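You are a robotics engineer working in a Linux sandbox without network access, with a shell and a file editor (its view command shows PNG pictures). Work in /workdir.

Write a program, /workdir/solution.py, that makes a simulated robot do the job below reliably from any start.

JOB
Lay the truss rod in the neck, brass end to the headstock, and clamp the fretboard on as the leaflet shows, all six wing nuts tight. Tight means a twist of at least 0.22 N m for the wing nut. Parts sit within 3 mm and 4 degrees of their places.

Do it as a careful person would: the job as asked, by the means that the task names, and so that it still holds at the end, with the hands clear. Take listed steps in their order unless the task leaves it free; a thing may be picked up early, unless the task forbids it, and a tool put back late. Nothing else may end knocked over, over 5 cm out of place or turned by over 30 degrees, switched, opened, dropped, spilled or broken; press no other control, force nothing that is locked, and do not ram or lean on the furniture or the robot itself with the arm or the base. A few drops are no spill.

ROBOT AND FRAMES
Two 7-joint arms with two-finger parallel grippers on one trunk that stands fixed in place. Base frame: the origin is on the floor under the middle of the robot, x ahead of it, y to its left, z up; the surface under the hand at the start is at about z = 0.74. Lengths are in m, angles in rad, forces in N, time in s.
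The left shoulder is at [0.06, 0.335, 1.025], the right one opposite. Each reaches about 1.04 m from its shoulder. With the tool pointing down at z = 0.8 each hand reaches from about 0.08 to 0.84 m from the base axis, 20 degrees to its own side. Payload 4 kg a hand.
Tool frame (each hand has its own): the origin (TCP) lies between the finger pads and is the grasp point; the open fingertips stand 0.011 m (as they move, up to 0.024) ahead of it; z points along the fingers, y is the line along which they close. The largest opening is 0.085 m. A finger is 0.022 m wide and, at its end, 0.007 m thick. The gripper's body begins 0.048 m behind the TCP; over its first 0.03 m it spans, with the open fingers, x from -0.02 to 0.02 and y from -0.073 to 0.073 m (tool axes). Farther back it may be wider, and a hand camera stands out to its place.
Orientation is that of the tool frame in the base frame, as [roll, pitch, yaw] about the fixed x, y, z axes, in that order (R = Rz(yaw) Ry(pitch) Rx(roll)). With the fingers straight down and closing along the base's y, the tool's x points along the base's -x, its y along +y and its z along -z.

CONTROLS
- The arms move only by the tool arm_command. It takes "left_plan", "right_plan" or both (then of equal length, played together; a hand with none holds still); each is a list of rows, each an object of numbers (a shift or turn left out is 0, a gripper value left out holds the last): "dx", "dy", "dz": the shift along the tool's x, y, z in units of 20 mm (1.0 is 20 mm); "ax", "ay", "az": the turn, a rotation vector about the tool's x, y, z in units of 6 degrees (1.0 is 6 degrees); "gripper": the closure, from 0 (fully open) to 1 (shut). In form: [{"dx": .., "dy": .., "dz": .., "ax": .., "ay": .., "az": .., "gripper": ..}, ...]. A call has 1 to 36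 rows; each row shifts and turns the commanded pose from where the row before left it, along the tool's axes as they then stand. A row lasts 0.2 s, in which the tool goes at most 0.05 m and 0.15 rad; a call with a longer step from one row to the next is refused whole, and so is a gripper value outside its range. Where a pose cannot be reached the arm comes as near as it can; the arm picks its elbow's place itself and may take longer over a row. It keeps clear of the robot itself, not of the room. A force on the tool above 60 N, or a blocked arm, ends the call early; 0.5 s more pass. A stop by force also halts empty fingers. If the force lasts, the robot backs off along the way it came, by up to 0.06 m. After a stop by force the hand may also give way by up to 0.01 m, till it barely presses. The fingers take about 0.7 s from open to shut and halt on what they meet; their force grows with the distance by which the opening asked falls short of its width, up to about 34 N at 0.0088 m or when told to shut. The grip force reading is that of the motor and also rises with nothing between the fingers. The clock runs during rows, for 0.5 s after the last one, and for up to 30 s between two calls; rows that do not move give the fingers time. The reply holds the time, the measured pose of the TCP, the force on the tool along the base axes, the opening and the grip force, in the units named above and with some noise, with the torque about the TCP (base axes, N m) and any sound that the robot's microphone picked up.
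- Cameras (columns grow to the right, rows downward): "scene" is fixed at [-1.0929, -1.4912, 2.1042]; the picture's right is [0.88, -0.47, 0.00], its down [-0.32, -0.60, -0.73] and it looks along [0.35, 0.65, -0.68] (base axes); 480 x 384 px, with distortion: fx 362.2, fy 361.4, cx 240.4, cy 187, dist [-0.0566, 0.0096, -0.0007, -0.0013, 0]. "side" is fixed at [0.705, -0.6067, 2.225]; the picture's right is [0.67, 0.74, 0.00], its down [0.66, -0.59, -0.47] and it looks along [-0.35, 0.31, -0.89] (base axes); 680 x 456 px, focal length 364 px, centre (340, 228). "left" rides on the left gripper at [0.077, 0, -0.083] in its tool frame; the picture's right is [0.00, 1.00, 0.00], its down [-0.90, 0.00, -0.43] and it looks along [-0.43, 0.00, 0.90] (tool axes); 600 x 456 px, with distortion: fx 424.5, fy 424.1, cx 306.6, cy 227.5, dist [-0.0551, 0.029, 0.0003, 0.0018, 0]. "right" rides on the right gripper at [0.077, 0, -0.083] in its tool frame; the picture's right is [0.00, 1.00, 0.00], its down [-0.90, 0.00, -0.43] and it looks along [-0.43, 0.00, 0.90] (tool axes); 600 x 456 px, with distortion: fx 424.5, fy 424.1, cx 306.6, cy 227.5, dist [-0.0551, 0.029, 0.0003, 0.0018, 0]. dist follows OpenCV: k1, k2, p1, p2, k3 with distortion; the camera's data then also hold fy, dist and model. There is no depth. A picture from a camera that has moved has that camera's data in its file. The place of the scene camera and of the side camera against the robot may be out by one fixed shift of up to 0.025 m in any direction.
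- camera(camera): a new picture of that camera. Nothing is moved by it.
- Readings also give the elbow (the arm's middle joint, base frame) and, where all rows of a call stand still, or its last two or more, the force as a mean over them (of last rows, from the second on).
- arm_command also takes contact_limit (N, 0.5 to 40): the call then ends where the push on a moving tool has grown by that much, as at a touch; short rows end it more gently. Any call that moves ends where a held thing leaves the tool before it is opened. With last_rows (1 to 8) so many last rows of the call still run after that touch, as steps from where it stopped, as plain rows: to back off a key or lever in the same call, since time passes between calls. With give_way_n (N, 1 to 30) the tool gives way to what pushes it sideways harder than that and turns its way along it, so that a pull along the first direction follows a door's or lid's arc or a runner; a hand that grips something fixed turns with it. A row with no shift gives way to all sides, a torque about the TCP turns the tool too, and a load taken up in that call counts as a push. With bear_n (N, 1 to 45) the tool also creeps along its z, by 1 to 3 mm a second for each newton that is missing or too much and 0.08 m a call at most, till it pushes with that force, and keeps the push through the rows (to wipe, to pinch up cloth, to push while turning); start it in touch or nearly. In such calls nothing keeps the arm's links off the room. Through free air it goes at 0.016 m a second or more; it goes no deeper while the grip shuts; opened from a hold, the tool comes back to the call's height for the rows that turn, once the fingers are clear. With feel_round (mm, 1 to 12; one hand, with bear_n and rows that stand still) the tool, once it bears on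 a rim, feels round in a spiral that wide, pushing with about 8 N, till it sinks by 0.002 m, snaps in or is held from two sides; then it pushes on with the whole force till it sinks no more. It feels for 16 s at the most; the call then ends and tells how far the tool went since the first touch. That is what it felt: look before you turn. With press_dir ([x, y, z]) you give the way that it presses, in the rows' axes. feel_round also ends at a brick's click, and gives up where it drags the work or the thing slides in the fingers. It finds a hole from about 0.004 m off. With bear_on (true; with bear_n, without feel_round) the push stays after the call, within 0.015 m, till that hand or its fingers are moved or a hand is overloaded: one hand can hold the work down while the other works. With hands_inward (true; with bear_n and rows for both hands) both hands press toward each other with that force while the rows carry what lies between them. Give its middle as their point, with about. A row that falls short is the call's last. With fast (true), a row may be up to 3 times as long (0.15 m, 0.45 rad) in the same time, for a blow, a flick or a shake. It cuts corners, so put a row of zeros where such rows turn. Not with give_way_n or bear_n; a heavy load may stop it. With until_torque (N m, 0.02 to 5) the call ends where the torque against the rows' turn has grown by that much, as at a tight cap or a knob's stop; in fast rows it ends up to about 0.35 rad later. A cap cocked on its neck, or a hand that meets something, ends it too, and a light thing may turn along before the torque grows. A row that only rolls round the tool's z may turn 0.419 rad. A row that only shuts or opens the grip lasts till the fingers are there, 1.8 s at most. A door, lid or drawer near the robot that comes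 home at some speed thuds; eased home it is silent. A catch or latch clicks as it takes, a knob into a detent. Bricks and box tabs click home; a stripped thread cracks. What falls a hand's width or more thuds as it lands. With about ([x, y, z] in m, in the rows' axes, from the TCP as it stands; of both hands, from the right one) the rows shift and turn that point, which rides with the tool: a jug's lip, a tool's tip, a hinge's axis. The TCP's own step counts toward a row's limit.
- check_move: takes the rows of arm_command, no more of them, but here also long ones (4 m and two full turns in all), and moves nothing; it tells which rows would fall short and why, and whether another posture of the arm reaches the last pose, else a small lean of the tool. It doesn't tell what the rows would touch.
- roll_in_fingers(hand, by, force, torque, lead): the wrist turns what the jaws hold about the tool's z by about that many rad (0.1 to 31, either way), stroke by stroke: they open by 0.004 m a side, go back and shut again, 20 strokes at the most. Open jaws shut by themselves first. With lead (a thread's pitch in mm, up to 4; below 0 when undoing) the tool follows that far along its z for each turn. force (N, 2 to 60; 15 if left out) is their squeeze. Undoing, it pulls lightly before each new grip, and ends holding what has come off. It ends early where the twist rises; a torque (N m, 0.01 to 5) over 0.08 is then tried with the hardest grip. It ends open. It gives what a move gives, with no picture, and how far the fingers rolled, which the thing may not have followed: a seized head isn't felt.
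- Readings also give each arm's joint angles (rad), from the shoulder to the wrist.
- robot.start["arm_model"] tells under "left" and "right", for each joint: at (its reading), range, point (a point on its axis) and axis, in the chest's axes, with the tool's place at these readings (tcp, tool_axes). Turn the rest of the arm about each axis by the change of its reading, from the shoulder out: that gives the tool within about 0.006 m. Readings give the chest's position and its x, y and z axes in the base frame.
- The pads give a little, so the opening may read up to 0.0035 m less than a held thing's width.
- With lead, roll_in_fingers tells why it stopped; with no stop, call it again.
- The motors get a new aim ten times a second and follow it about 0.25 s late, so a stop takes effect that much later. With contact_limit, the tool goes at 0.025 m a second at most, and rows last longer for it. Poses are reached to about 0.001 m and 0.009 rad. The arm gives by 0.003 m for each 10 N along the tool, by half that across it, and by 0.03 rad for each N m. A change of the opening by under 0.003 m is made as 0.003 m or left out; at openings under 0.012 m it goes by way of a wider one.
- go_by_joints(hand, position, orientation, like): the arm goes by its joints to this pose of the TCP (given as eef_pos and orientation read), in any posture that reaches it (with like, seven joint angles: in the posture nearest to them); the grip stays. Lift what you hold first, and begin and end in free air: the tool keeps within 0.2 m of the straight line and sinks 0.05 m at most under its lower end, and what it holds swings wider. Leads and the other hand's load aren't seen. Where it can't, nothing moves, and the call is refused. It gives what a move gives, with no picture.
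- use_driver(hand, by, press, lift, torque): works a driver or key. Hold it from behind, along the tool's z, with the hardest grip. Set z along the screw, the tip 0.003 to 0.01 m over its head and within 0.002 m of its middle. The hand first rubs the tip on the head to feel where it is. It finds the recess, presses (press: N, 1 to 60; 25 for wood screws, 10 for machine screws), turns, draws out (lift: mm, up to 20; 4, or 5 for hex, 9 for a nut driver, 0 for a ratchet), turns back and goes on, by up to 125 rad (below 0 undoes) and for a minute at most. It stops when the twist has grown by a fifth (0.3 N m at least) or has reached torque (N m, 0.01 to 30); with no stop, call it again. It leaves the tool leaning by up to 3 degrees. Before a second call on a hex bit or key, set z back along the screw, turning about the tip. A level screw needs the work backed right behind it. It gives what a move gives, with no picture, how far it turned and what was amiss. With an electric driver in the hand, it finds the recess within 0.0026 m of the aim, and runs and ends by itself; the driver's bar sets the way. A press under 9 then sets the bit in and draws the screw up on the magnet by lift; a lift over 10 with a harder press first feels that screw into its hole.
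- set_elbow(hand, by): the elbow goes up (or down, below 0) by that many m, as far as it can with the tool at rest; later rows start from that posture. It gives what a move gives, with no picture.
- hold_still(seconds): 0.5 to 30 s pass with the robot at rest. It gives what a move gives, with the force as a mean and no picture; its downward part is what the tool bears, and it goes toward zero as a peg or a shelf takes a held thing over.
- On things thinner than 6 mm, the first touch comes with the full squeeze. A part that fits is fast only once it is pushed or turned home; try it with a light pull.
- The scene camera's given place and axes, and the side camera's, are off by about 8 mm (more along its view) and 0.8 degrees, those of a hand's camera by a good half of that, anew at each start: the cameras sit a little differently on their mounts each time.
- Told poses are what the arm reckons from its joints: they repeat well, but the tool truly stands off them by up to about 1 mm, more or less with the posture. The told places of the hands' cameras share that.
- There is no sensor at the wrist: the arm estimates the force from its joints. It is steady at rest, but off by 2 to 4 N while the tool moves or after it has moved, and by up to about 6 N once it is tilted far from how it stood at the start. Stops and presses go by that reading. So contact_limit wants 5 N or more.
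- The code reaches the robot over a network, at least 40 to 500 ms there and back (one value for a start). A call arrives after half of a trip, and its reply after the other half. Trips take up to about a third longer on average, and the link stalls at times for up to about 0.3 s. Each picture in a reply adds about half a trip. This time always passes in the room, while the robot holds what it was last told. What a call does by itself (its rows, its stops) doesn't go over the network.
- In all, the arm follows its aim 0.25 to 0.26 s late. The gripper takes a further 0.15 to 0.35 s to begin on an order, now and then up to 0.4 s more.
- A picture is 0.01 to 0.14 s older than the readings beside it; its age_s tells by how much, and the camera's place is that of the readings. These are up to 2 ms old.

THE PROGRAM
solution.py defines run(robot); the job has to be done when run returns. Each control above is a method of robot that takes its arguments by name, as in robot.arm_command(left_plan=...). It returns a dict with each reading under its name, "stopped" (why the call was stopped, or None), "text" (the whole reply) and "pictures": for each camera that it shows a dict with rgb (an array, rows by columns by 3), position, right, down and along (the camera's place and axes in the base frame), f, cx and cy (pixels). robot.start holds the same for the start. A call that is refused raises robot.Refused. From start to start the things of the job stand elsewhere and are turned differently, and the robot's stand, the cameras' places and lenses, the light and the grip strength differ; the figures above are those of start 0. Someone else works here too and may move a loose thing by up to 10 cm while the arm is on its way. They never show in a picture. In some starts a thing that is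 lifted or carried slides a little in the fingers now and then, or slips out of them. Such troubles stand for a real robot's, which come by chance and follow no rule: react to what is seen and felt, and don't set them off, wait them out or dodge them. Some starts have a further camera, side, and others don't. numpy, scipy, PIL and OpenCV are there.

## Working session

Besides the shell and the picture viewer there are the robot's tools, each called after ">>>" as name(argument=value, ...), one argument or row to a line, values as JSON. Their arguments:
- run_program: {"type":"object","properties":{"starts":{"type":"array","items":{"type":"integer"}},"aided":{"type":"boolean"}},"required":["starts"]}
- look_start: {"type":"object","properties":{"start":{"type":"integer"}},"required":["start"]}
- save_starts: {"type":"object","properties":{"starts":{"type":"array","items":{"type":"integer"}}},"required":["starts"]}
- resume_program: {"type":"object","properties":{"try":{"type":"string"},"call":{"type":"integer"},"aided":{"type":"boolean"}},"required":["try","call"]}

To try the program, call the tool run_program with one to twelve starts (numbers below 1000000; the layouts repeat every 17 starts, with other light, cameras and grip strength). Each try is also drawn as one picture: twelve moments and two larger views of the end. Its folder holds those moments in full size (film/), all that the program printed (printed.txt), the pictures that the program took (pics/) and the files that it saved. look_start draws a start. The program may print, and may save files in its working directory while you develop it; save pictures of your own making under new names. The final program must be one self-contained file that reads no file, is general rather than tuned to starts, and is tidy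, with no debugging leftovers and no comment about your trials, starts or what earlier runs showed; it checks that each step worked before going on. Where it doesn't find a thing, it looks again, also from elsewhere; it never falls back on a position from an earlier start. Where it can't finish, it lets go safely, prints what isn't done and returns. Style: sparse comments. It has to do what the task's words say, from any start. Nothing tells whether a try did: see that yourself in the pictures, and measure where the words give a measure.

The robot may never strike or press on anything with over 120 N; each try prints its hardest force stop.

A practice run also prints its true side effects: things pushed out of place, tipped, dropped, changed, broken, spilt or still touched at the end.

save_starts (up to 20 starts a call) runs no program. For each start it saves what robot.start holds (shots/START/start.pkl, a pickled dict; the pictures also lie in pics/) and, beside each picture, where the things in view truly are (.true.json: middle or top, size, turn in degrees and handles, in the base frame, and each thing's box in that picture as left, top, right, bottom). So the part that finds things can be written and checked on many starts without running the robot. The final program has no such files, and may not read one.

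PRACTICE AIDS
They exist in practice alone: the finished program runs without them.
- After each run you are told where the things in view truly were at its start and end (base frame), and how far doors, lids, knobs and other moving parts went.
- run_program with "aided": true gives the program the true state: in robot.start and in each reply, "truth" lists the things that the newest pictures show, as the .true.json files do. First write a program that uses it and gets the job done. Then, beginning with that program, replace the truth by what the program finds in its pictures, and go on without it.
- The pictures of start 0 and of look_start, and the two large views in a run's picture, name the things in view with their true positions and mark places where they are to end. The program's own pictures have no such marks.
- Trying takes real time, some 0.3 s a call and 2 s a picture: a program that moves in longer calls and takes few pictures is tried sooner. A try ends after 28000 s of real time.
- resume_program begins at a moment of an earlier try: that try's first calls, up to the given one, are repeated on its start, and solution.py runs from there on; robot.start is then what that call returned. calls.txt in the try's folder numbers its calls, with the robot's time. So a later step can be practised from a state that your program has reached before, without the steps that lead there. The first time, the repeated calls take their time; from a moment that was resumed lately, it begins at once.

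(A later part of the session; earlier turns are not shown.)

```bash
cd /workdir && sed -n 1101,1640p solution.py
```

```text
        self.cell.call("check_move", **{f"{self.name}_plan": self.rows(some)})
        return "short" not in self.cell.readings["text"]

    def play(self, poses, opening=None, **options):
        """Send poses as rows. Returns why the motion ended early, or None."""
        for first in range(0, len(poses), 36):
            some = poses[first:first + 36]
            rows = self.rows(some)
            for row, asked in zip(rows, np.broadcast_to(opening, len(poses))[first:]):
                if asked is not None and asked != self.asked:
                    self.asked, row["gripper"] = asked, float(1 - asked / OPEN)
            stopped = self.cell.call("arm_command", **{f"{self.name}_plan": rows}, **options)
            self.told_aim = inv(self.base) @ some[-1]
            if self.load:
                self.load.pose = self.tool @ self.in_hand
            lag = difference(self.told, self.told_aim)
            pressed = "bear_n" in options
            if not (stopped or pressed or self.adrift) and (norm(lag[:3]) > 8 or norm(lag[3:]) > 4 * DEG):
                stopped = "the arm fell short"
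            if stopped or pressed:
                self.told_aim, self.moves, self.asked = self.told, 0, None
                self.adrift = not stopped and "feel_round" in options
            if stopped and self.load and "left the tool" in stopped:
                name, self.load = self.load.part.name, None
                raise Trouble(f"the {name} slipped out of the fingers")
            if stopped:
                return stopped
        return None

    def line(self, start, goal, step=40.0, turn=0.13):
        """Poses along a straight, eased way. The hand turns the way round that its last joint allows."""
        twist = self.twist(start)
        if np.array_equal(start, self.aim):
            joint = self.reading("joint angles")[6]
            twist = joint + wrap(twist - joint) if abs(twist) > 2.4 else twist
        bearings = [self.bearing(pose[:3, 3] - WRIST * pose[:3, 2]) for pose in (start, goal)]
        first = self.level_heading(start)
        spin = wrap(bearings[1] - bearings[0]) - self.side * (self.twist(goal) - twist)
        leans = [rotvec(swing(-Z, pose[:3, 2])) for pose in (start, goal)]
        rows = max(norm(goal[:3, 3] - start[:3, 3]) / step, (abs(spin) + norm(leans[1] - leans[0])) / turn)
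        pace = np.ones(max(int(np.ceil(rows)), 1))
        pace = np.r_[0.5, pace, 0.5] if rows > 1.5 else pace
        return [frame(start[:3, 3] + (goal[:3, 3] - start[:3, 3]) * s,
                      rot(leans[0] + (leans[1] - leans[0]) * s) @ hand_axes(first + spin * s))
                for s in np.cumsum(pace) / pace.sum()]

    def route(self, goals, **pace):
        poses = [self.aim]
        for goal in goals:
            poses += self.line(poses[-1], goal, **pace)
        return poses[1:]

    def move(self, *goals, opening=None, **pace):
        """Through free air."""
        stopped = self.play(self.route(goals, **pace), opening)
        if stopped:
            raise Trouble(f"the {self.name} hand was stopped on its way: {stopped}")
        self.moves += 1
        trust = 1 if self.adrift else 1 / min(self.moves + 1, 7)
        self.told_aim, self.adrift = nudged(self.told_aim, difference(self.told, self.told_aim) * trust), False

    def take_posture(self, pose, joints):
        told = inv(self.base) @ pose
        self.cell.call("go_by_joints", hand=self.name, position=(told[:3, 3] / 1000).tolist(),
                       orientation=Rotation.from_matrix(told[:3, :3]).as_euler("xyz").tolist(), like=joints)
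        self.told_aim, self.moves = self.told, 0

    def square_up(self, goal):
        """The motors turn the hand in steps: try aims near the goal till one leaves it true about the vertical."""
        for k in range(8):
            if abs(difference(self.tool, goal)[5]) < 0.1 * DEG:
                break
            turn = np.array([np.cos(2.4 * k), np.sin(2.4 * k), 0.5 * np.cos(1.5 * k)]) * 0.35 * DEG
            self.play([nudged(goal, np.r_[0, 0, 0, turn])] * 2)

    def slide(self, shifts, **options):
        """Through these shifts from where the tool is aimed."""
        return self.play([shifted(self.aim, shift) for shift in shifts], **options)

    def turning(self, angle, pace=0.39, centre=None):
        """Poses that turn the hand clockwise, as seen from above, about its own z or a parallel line through centre."""
        count = int(np.ceil(abs(angle) / pace))
        pivot = self.aim if centre is None else frame(centre, self.aim[:3, :3])
        return [pivot @ flat(0, 0, 0, angle * (k + 1) / count) @ inv(pivot) @ self.aim for k in range(count)]

    def jaws(self, opening):
        self.play([self.aim] * 2, opening)

    def feel(self, way, limit=6.0, step=1.0):
        """Go that way until something is touched. Returns how far the tool went."""
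        start, count = self.tool[:3, 3], int(np.ceil(norm(way) / step))
        self.slide([way * (k + 1) / count for k in range(count)], contact_limit=limit)
        return (self.tool[:3, 3] - start) @ unit(way)

    def feel_round(self, width, force=8.0):
        """Bear down and feel for a hole. Returns how far the tool sank."""
        start = self.tool[2, 3]
        self.play([self.aim] * 2, bear_n=force, feel_round=width, press_dir=(-self.aim[2, :3]).tolist())
        return start - self.tool[2, 3]

    def look(self):
        self.cell.call("hold_still", seconds=0.5)
        return View(self, self.cell.picture(self.name))

    def view_poses(self, target, distance, twists, slants):
        """Poses in reach from which the camera looks at target; a slant of 0 is straight down."""
        target = np.asarray(target, float)
        for slant, twist in itertools.product(slants, twists):
            axes = hand_axes(self.bearing(target) - self.side * twist, 25.5 * DEG - slant)
            pose = frame(target - axes @ (MOUNT[:3, 3] + MOUNT[:3, 2] * distance), axes)
            if self.reaches(pose):
                yield pose


# ---------------------------------------------------------------- the work cell

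# Spots that the left hand's camera looks at to cover its half of the bench: x, y, distance and slant.
SURVEYS = [[(690, 300, 530, 0), (380, 300, 530, 0.4)],
           [(400, 130, 430, 0.35), (760, 130, 430, 0.2), (760, 460, 430, 0.2), (400, 460, 430, 0.35)]]


class Cell:
    """The robot and what it knows of the bench."""

    def __init__(self, robot):
        self.robot, self.readings = robot, dict(robot.start)
        self.left, self.right = Arm(self, "left"), Arm(self, "right")
        self.arms = (self.left, self.right)
        self.level, self.bench, self.jig, self.leaflet = 740.0, None, None, []
        self.fixtures, self.things, self.surveys = [], [], itertools.cycle(SURVEYS)

    def call(self, control, **arguments):
        try:
            reply = getattr(self.robot, control)(**arguments)
        except self.robot.Refused as refusal:
            raise Trouble(f"{control} was refused: {refusal}") from refusal
        self.readings.update(reply)
        return reply["stopped"]

    def picture(self, camera):
        return self.robot.camera(camera=camera)["pictures"][camera]

    def nearest(self, point):
        return min(self.arms, key=lambda arm: norm(point - arm.shoulder))

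    def loose(self, part):
        return [thing for thing in self.things if thing.part is part and not thing.fitted]

    def fitted(self, part):
        return [thing for thing in self.things if thing.part is part and thing.fitted]

    def boxes(self, skip=()):
        skip = [*skip, *(arm.load for arm in self.arms)]
        return self.fixtures + [box for thing in self.things if thing not in skip for box in thing.boxes]

    def pin_seats(self):
        return [board.pose @ frame(top) for board in self.loose(BOARD) for top in BOARD_PINS]

    def other_brass(self):
        """What might be taken for a loose pin."""
        ends = [BRASS_END.placed(thing.pose) for thing in self.things if thing.part is ROD]
        return self.leaflet + ends + [box for pin in self.fitted(PIN) for box in pin.boxes]

    def obstacles(self, arm, skip=()):
        """All that stands in an arm's way, the other hand included."""
        other = self.arms[arm is self.left]
        held = other.load.boxes if other.load else []
        return Obstacles(self.boxes(skip) + [box.grown(12) for box in other.boxes] + held)

    def ways(self, arm, goal):
        """Ways to a pose, the lowest first."""
        yield [goal]
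        start = arm.aim
        for z, straighten in itertools.product((max(start[2, 3], goal[2, 3]), 850, 905, 950, 1020), range(3)):
            up = arm.raised(straightened(start) if straighten else start, z)
            over = arm.raised(straightened(goal) if straighten > 1 else goal, z)
            middle = arm.line(up, over, step=10)
            middle = middle[len(middle) // 2]
            yield [up, over, goal]
            for x in (660, 560):
                if middle[0, 3] > x:
                    yield [up, shifted(middle, X * (x - middle[0, 3])), over, goal]

    def way(self, arm, goal, opening=0):
        """The lowest free way to a pose, or None."""
        obstacles, clouds = self.obstacles(arm), arm.clouds(max(arm.opening, opening))
        # The leaflet is so light that it would be swept along unfelt.
        light = np.array([box in self.leaflet for box in obstacles.boxes])
        at_ends = np.minimum(obstacles.gaps(clouds, arm.aim), obstacles.gaps(clouds, goal))
        narrow = np.minimum(at_ends, np.where(light, 14, np.clip(at_ends.min(), 3, 14)))
        wide = np.where(light, at_ends, narrow)
        for slack, need in ((0.7, wide), (1.2, narrow)):
            for way in self.ways(arm, goal):
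                poses = arm.route(way, step=15, turn=0.1)
                within = [arm.reaches(pose, slack) for pose in poses]
                if not arm.reaches(arm.aim, slack):
                    within = within[within.index(True):] if any(within[:20]) else within
                if all(within) and all(np.all(obstacles.gaps(clouds, pose) > need - 0.5) for pose in poses):
                    return way
        return None

    def ease(self, arm):
        """Free an arm whose wrist is at its stops: lift it as far as it goes, and turn its last joint back."""
        arm.play(arm.route([shifted(arm.aim, Z * 100)]), contact_limit=12)
        obstacles, clouds = self.obstacles(arm), arm.clouds(arm.opening)
        roll = arm.turning(-arm.reading("joint angles")[6] / 3, 0.13)
        arm.play(list(itertools.takewhile(lambda pose: obstacles.gap(clouds, pose) > 10, roll)), contact_limit=12)

    def unwind(self, arm):
        """Bring an arm back into its plain posture, by way of a pose with shoulder and wrist nearly straight."""
        place = (633, 335 * arm.side, 1090)
        for again in range(6):
            way = self.way(arm, frame(place, hand_axes(arm.level_heading(arm.aim), 48 * DEG, 0)))
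            if way and arm.can_follow(arm.route(way)):
                arm.play(arm.route(way))
            elif way and again % 2:
                arm.play(arm.route(way), contact_limit=12)
            else:
                self.ease(arm)
            if arm.tool[2, 3] > 980:
                with contextlib.suppress(Trouble):
                    arm.take_posture(frame(place, hand_axes(0, 48 * DEG)), PLAIN_POSTURE)
                return

    def approach(self, arm, goals, opening=None):
        """Go to the first of the goals that there is a free way to. Returns whether there was one."""
        long_load = arm.load and arm.load.part.long
        for unwind, options in zip((arm.contorted and not arm.load, not long_load), itertools.tee(goals)):
            barred = []
            for goal in options:
                if len(barred) > 7:
                    break
                if any(norm(difference(goal, other) * (1, 1, 1, 150, 150, 150)) < 60 for other in barred):
                    continue
                if unwind and not barred:
                    self.unwind(arm)
                way = self.way(arm, goal, opening or 0)
                if way and arm.can_follow(arm.route(way)):
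                    arm.move(*way, opening=opening, **(dict(step=22, turn=0.06) if long_load else {}))
                    return True
                barred.append(goal)
        return False

    def travel(self, arm, goal, opening=None):
        if not self.approach(arm, [goal], opening):
            raise Trouble(f"the {arm.name} hand has no free way")

    def park(self, arm):
        rest = frame((430, 560 * arm.side, 990), hand_axes(0.5 * arm.side))
        if norm(arm.aim[:3, 3] - rest[:3, 3]) > 20:
            self.travel(arm, rest)

    def clear_for(self, arm):
        """Take the other hand out of the way, unless it holds something."""
        other = self.arms[arm is self.left]
        if not other.load:
            self.park(other)

    def inspect(self, arm, point, distance=180.0, slants=(0.1,), skip=(), across=np.zeros(3), seen=()):
        """Pictures of a point from different sides, at about these slants, added to those already seen."""
        self.clear_for(arm)
        obstacles, other = self.obstacles(arm), self.arms[arm is self.left]
        blockers = [box for box in self.boxes(skip) if box.distance(point + Z * 8) > 3]
        blockers += [box for box in other.boxes if box.distance(point) > 15]
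        poses = [pose for far in (distance, distance + 60, distance + 130)
                 for pose in arm.view_poses(point, far, np.arange(-2.4, 2.5, 0.4), np.arange(-0.45, 1.25, 0.15))]
        views = list(seen)

        def suits(pose):
            hidden = any(box.hides((pose @ MOUNT)[:3, 3], point[None] + Z * 8, 3)[0] for box in blockers)
            return not hidden and obstacles.gap(hand_clouds(OPEN), pose) > 20

        for slant in slants:
            def cost(pose):
                way = (pose @ MOUNT)[:3, 3] - point
                alike = sum(angle_between(way, view.camera[:3, 3] - point) < 0.5 for view in views)
                effort = 5 * abs(arm.twist(pose) - arm.twist(arm.aim)) + 12 * lean_of(pose)
                astray = abs(angle_between(way, Z) - slant) + 2 * abs(unit(way) @ across)
                return effort + 60 * astray + 0.4 * norm(way) + 100 * alike

            if self.approach(arm, filter(suits, sorted(poses, key=cost)), OPEN):
                views.append(arm.look())
        return views

    def survey(self):
        views, spots = [], next(self.surveys)
        for arm in self.arms:
            self.clear_for(arm)
            for x, y, distance, slant in spots:
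                slants = slant + np.array([0, -0.1, 0.1, -0.2, 0.2])
                if self.approach(arm, arm.view_poses((x, y * arm.side, self.level), distance, (0,), slants), OPEN):
                    views.append(arm.look())
        if len({view.arm for view in views}) < 2:
            raise Trouble("the bench can't be looked over")
        return views

    def set_up(self):
< truncated 46 characters >, and calibrate the hands' cameras on it."""
        self.fixtures = [Box((200, -900, 0), (1100, 900, self.level + 110))]
        for arm in self.arms:
            arm.base, arm.mount = np.eye(4), MOUNT
        views = self.survey()
        for arm in self.arms:
            arm.bench_colour = bench_colour([view for view in views if view.arm is arm], self.level)
        self.jig = find_jig(views, self.level)
        if self.jig is None:
            raise Trouble("the neck in its jig is not to be seen")
        self.calibrate([view for arm in self.arms[::-1] for view in self.calibration_views(arm)])
        self.bench = find_bench(views, self.level)
        leaflet = find_leaflet(views, self.bench)
        self.leaflet = [] if leaflet is None else [box.placed(leaflet) for box in LEAFLET_BOXES]
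        wall = Box((self.bench.corners()[-1, 0], -1000, 600), (1300, 1000, 2000))
        self.fixtures = [Box((200, -1000, 600), (1300, 1000, self.level)), wall, *self.leaflet,
                         *(box.placed(self.jig) for box in JIG_BOXES + STUD_BOXES)]
        self.take_stock(views)
        self.fixtures += [box.placed(thing.pose) for thing in self.loose(FRETBOARD) for box in REST_BOXES]

    def calibration_views(self, arm):
        self.clear_for(arm)
        ends = carry(self.jig, [(-190, 0, 0), (205, 0, 0)])
        spots = [p for p in np.linspace(*ends, 20) if norm((p - arm.shoulder)[:2]) < 630] or [ends[int(arm.side > 0)]]
        outer, inner = (spots[-1], spots[0]) if arm is self.left else (spots[0], spots[-1])
        looks = [(outer, 200, 1.7, 0.45), (inner, 230, 1.2, 0.2), (inner, 200, 0, 0),
                 (outer, 330, 0, 0.45), (outer, 200, -0.6, 0.1), (outer, 220, -1.8, 0.45)]
        views = []
        for target, distance, twist, slant in looks:
            poses = arm.view_poses(target, distance, (twist, twist / 2), (slant, 0.2, 0))
            if self.approach(arm, (shifted(pose, Z * max(0, self.level + 150 - pose[2, 3])) for pose in poses)):
                views.append(arm.look())
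        return views

    def calibrate(self, views):
        """Fit the cameras' mounts, the arms' places and the jig to pictures of the neck and of the fingers."""
        for _ in range(3):
            starts = [search([view], NECK, self.jig, (24, 16, 0, 0, 0, 0.026)) for view in views]
            fits = [(view, *refine([view], NECK, start, (5, 5, 5, 0.01, 0.01, 0.02)))
                    for view, start in zip(views, starts)]
            changes = [difference(pose, self.jig) for _, pose, share in fits if share > 0.7] or [np.zeros(6)]
            self.jig = nudged(self.jig, np.median(changes, 0) * (1, 1, 0, 0, 0, 1))
            if len(changes) == len(views):
                break
        first, middle = self.jig, frame(self.jig[:3, 3])
        spread = 2 * [5, 5, 5, 0.01, 0.01, 0.01, 0.4, 0.4, 0.4, 0.001, 0.001, 0.001] + [10, 10, 0.3, 2e-4, 2e-4, 0.03]

        def apply(x):
            for arm, own in zip(self.arms, x[:24].reshape(2, 12)):
                arm.mount, arm.base = nudged(MOUNT, own[:6]), nudged(middle, own[6:]) @ inv(middle)
            self.jig = nudged(first, x[24:])

        def misses(x):
            apply(x)
            return np.concatenate([t.misses(self.jig) for t in neck] + [t.misses(None) for t in fingers])

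        neck = [trace for view, pose, share in fits if share > 0.7 for trace in traces([view], NECK, pose, 2)]
        fingers, x = [], np.zeros(30)
        for scale, reach in ((3, 5), (1.2, 3), (0.7, 2), (0.5, 2)):
            if min(sum(trace.view.arm is arm for trace in neck) for arm in self.arms) < 3:
                raise Trouble("the neck is not seen clearly")
            weights = np.concatenate([t.weight for t in neck] + [0.3 * t.weight for t in fingers])
            x = solve(misses, weights, spread, scale, x, 2)
            apply(x)
            neck, fingers = traces(views, NECK, self.jig, reach), traces(views, FINGERS, None, 3 * reach)
        if agreement(neck, self.jig) < 0.7:
            raise Trouble("the cameras' pictures of the neck do not agree")
        self.level = self.jig[2, 3] - NECK_TOP

    def take_stock(self, views):
        """Find all loose things anew. Pins, and flat parts that aren't found, stay listed where they were last seen."""
        before, self.things = self.things, [thing for thing in self.things if thing.fitted]
        for part, count, likeness, outline, heights in FLAT_LOOKS:
            hidden = self.leaflet + [box for thing in self.fitted(part) for box in thing.boxes]
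            count -= len(self.fitted(part))
            maps = (Map(views, self.level + height, hidden, self.bench) for height in heights)
            found = find_flat(views, maps, part, likeness, outline, heading(self.jig), count) if count else []
            missed = [thing.pose for thing in before if thing.part is part and not thing.fitted
                      and all(norm(thing.pose[:2, 3] - pose[:2, 3]) > 20 for pose in found)]
            self.things += [Thing(part, pose) for pose in (found + missed)[:count]]
        hidden = self.leaflet + [box.grown(6).placed(self.jig) for box in STUD_BOXES]
        if len(self.fitted(PIN)) < 2:
            known = [pin for pin in before if pin.part is PIN and not pin.fitted and (pin.taken or not pin.vague)]
            for pin in known:
                pin.vague = pin.taken
            self.things += known or [Thing(PIN, seat) for seat in self.pin_seats()]
        accounted = [thing for thing in self.things if thing.fitted or thing.part in (ROD, PIN)]
        hidden += [box.grown(2) for thing in accounted for box in thing.boxes]
        for part, count, likeness, height, areas in SMALL_LOOKS:
            if len(self.fitted(part)) < count and (before or part is NUT):
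                points = find_patches(views, likeness, self.level + height, areas, hidden, self.bench)
                self.things += [Thing(part, frame(point - part.cloud.mean(0)), vague=True) for point in points]


# ---------------------------------------------------------------- taking and setting down

Grip = namedtuple("Grip", "cost pinch pose in_hand opening")
Plan = namedtuple("Plan", "cost arm grip hover goal")
HOVER = 45.0


def lined_up(in_hand, pinch):
    """How a thing lies in the hand once the jaws have centred it and turned it into line."""
    axis = in_hand[:3, :3] @ pinch.axis
    axes = swing(axis, Y * np.sign(axis[1])) @ in_hand[:3, :3]
    return frame(carry(in_hand, pinch.point) * (1, 0, 1) - axes @ pinch.point, axes)


def grips(thing, pinches, level):
    """Ways to take a thing. With a skew or a roll the jaws turn it into line as they close."""
    part = thing.part
    for pinch in pinches:
        point, axis = carry(thing.pose, pinch.point), thing.pose[:3, :3] @ pinch.axis
        lying = point[2] - level < pinch.depths[0] + 3 if part is NUT else abs(thing.pose[2, 2]) < 0.8
        if abs(axis[2]) > pinch.slope or pinch.grazes and not lying:
            continue
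        bite, lift = (1.5, 2.5) if pinch.grazes and part is PIN else (2.2, 0)
        holds = list(itertools.product(enumerate(pinch.depths), both_ways(pinch.skews), pinch.shifts))
        for flip, lean, roll in itertools.product((1, -1), part.leans, part.rolls):
            y = flip * unit(axis * (1, 1, 0))
            axes = rot(np.cross(y, Z) * roll) @ rot(y * lean) @ np.c_[np.cross(Z, y), y, -Z]
            for (rank, depth), skew, shift in holds:
                # The more the fingers lean and the less deep they go, the nearer to their lower corner they hold.
                spare = max(depth - bite / np.cos(lean), 0) / max(abs(axes[2, 0]), 1e-6)
                inset = 0 if pinch.grazes and part is NUT else min(11 * (1 - abs(lean) / (65 * DEG)), spare)
                pad = np.array([np.copysign(11 - inset, -axes[2, 0]), 0, fingertip(pinch.width)])
                place = point - axes @ pad - Z * (depth - abs(axes[2, 0]) * inset) + np.cross(Z, y) * shift
                touches = (point + np.outer((1, -1), axis) * pinch.width / 2 - place) @ axes
                if max(np.abs(touches[:, 0]).max() - 11, touches[:, 2].max() - pad[2]) > 0.2 - bite:
                    continue
                place = place + Z * lift
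                turned = frame(point, rot(Z * skew)) @ frame(place - point, axes)
                cost = pinch.cost + np.abs([rank, lean, skew, roll, axis[2], shift]) @ (0.4, 1, 3, 4, 2, 0.125)
                opening = (pinch.width + 22 * abs(np.sin(skew))) / np.cos(skew) + part.spare
                in_hand = lined_up(inv(frame(place, axes)) @ thing.pose, pinch)
                yield Grip(cost, pinch, turned, in_hand, min(opening, OPEN))


def rough_pinches(nut):
    """Wherever level jaws would close on a nut from two opposite sides, however it lies."""
    cloud = carry(nut.pose, NUT_POINTS)
    floor, pinches = cloud[:, 2].min(), []
    cloud = cloud[cloud[:, 2] > floor + 3]
    for yaw in range(0, 180, 12):
        axis = rot(Z * yaw * DEG) @ X
        along = cloud @ axis
        pairs = itertools.product(cloud[along < along.min() + 1], cloud[along > along.max() - 1])
        a, b = min(pairs, key=lambda p: norm(np.cross(p[1] - p[0], axis)) - 2 * min(p[0][2], p[1][2], floor + 8))
        askew, point = norm(np.cross(b - a, axis)), np.r_[(a + b)[:2] / 2, min(a[2], b[2])]
        depths = {min(depth, point[2] - floor - 1.3) for depth in (7, 4.5, 3)}
        if askew < 14 and max(depths) > 3.2:
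            pinches.append(Pinch(carry(inv(nut.pose), point), axis @ nut.pose[:3, :3], np.ptp(along),
                                 sorted(depths, reverse=True), 0.3 + askew / 15, play=np.ptp(along) - 8,
                                 shifts=(0, -7, 7) if askew < 5 else (0,)))
    return pinches


def tilt_of(pose):
    return angle_between(pose[:3, 2], Z)


class Handler(Cell):
    """Takes things, carries them and sets them down."""

    def __init__(self, robot):
        super().__init__(robot)
        self.board_shift, self.missed = np.zeros(3), []

    def misses(self, pose):
        """How often a grip like this one has failed."""
        return sum(np.abs((pose - other) * (20, 20, 20, 1)).max() < 7 for other in self.missed)

    def plan(self, thing, goals, pinches=None, arms=None, lean=63 * DEG, start=None):
        """The easiest grip that takes a thing from where it lies, or from start, to one of the goals."""
        others, thing = self.boxes([thing]), thing if start is None else Thing(thing.part, start)
        around, with_it, leaflet = Obstacles(others), Obstacles(others + thing.boxes), Obstacles(self.leaflet)
        options = [(grip.cost + arm.strain(grip.pose) + 2 * self.misses(grip.pose), arm, grip)
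                   for grip in grips(thing, pinches or thing.part.pinches, self.level)
                   if any(angle_between(goal[:3, :3] @ grip.in_hand[2, :3], -Z) < lean for goal in goals[:2])
                   for arm in arms or self.arms if arm.reaches(grip.pose)]
        plans = []
        for cost, arm, grip in sorted(options, key=lambda option: option[0]):
            if len(plans) > 10 or plans and cost > min(plan.cost for plan in plans):
                break
            wide, shut = hand_clouds(round(grip.opening)), hand_clouds(round(grip.pinch.width))
            if around.gap(shut, grip.pose, 1) < 0.9 or with_it.gap(wide, grip.pose, 1) < 0.9:
                continue
            ways = [way for way in (-grip.pose[:3, 2] * HOVER, Z * HOVER) if arm.reaches(shifted(grip.pose, way), 0.6)
                    and all(with_it.gap(wide, shifted(grip.pose, way * k / 8), 2) > min(0.9 * k, 1.9)
                            for k in range(1, 9))]
            ends = [(arm.strain(tool) + lean_of(tool) + 0.1 * norm(goal[:3, 3] - goals[0][:3, 3]) / 100, tool, goal)
                    for goal in goals for tool in [goal @ inv(grip.in_hand)]
                    if ways and lean_of(tool) < lean and arm.reaches(tool) and arm.reaches(shifted(tool, Z * HOVER))]
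            for more, tool, goal in sorted(ends, key=lambda end: end[0])[:12]:
                if around.gap(hand_clouds(round(grip.pinch.width + 7)), tool, 1) > 0.9:
                    tight = sum(6 - around.gap(wide, shifted(pose, Z * 5), 6) for pose in (grip.pose, tool))
                    hover = shifted(grip.pose, ways[0])
                    tight += sum(12 - leaflet.gap(wide, pose, 12) for pose in (hover, shifted(grip.pose, Z * HOVER)))
                    plans.append(Plan(cost + more + 0.15 * tight, arm, grip, hover, goal))
                    break
        return min(plans, key=lambda plan: plan.cost, default=None)

    def cover(self, *things):
        """What may hide some of these things."""
        return [box.grown(-1.5) for box in self.boxes(things)[1:]]

    def floors(self, thing):
        """The heights on which a small thing may rest."""
        margin = PIN_RANGE if thing.part is PIN else 15
        tops = [box.corners()[:, 2].max() for box in self.boxes([thing]) if above(box.grown(margin), thing.middle)]
        return np.unique(np.round([top for top in tops if top < self.level + 95], 1))

    def fit_small(self, views, thing, near):
        if thing.part is NUT:
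            return fit_nut(views, Thing(NUT, near).middle, self.floors(thing), self.leaflet)
        cover = self.cover(*self.loose(PIN))
        return fit_pin(views, near, self.pin_seats(), self.floors(thing), self.other_brass(), cover)

    def locate(self, thing):
        """Look at a thing from near by. Returns whether it is there."""
        part, point, cover = thing.part, thing.middle, self.cover(thing)
        arm, distance, skip = self.nearest(point), 400 if part.long else 180, [thing, *self.loose(BOARD)]
        slants = (0, 0.6) if thing.vague or part is NUT else (0.55, 0.55) if part is PIN else (0.1,)
        views = self.inspect(arm, point, distance, slants, skip)
        if not views:
            return False
        if part in (NUT, PIN):
            pose, share = self.fit_small(views, thing, thing.pose)
            if 0 < share < 0.65:
                views = self.inspect(arm, Thing(part, pose).middle, distance, (0.5,), skip, seen=views)
                pose, share = self.fit_small(views, thing, pose)
        else:
            pose, share = fit_flat(views, part, thing.pose, 6, 6, 2 * DEG, cover)
            if share < max(part.proof + 0.1, 0.65):
                views = self.inspect(arm, point, distance, (0.7,), skip, seen=views)
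                askew = best(fit_askew(views, part, way, cover) for way in either_way(thing.pose))
                pose, share = best([askew, (pose, share)], 0.2)
        middle, doubt = Thing(part, pose).middle, PIN_RANGE if part is PIN else 22
        twins = [other for other in self.loose(part)
                 if other is not thing and norm(other.middle - middle) < (doubt if other.vague else 6)]
        if share < part.proof - 0.05 or part is not PIN and not all(other.vague for other in twins):
            return False
        thing.pose, thing.vague = pose, False
```

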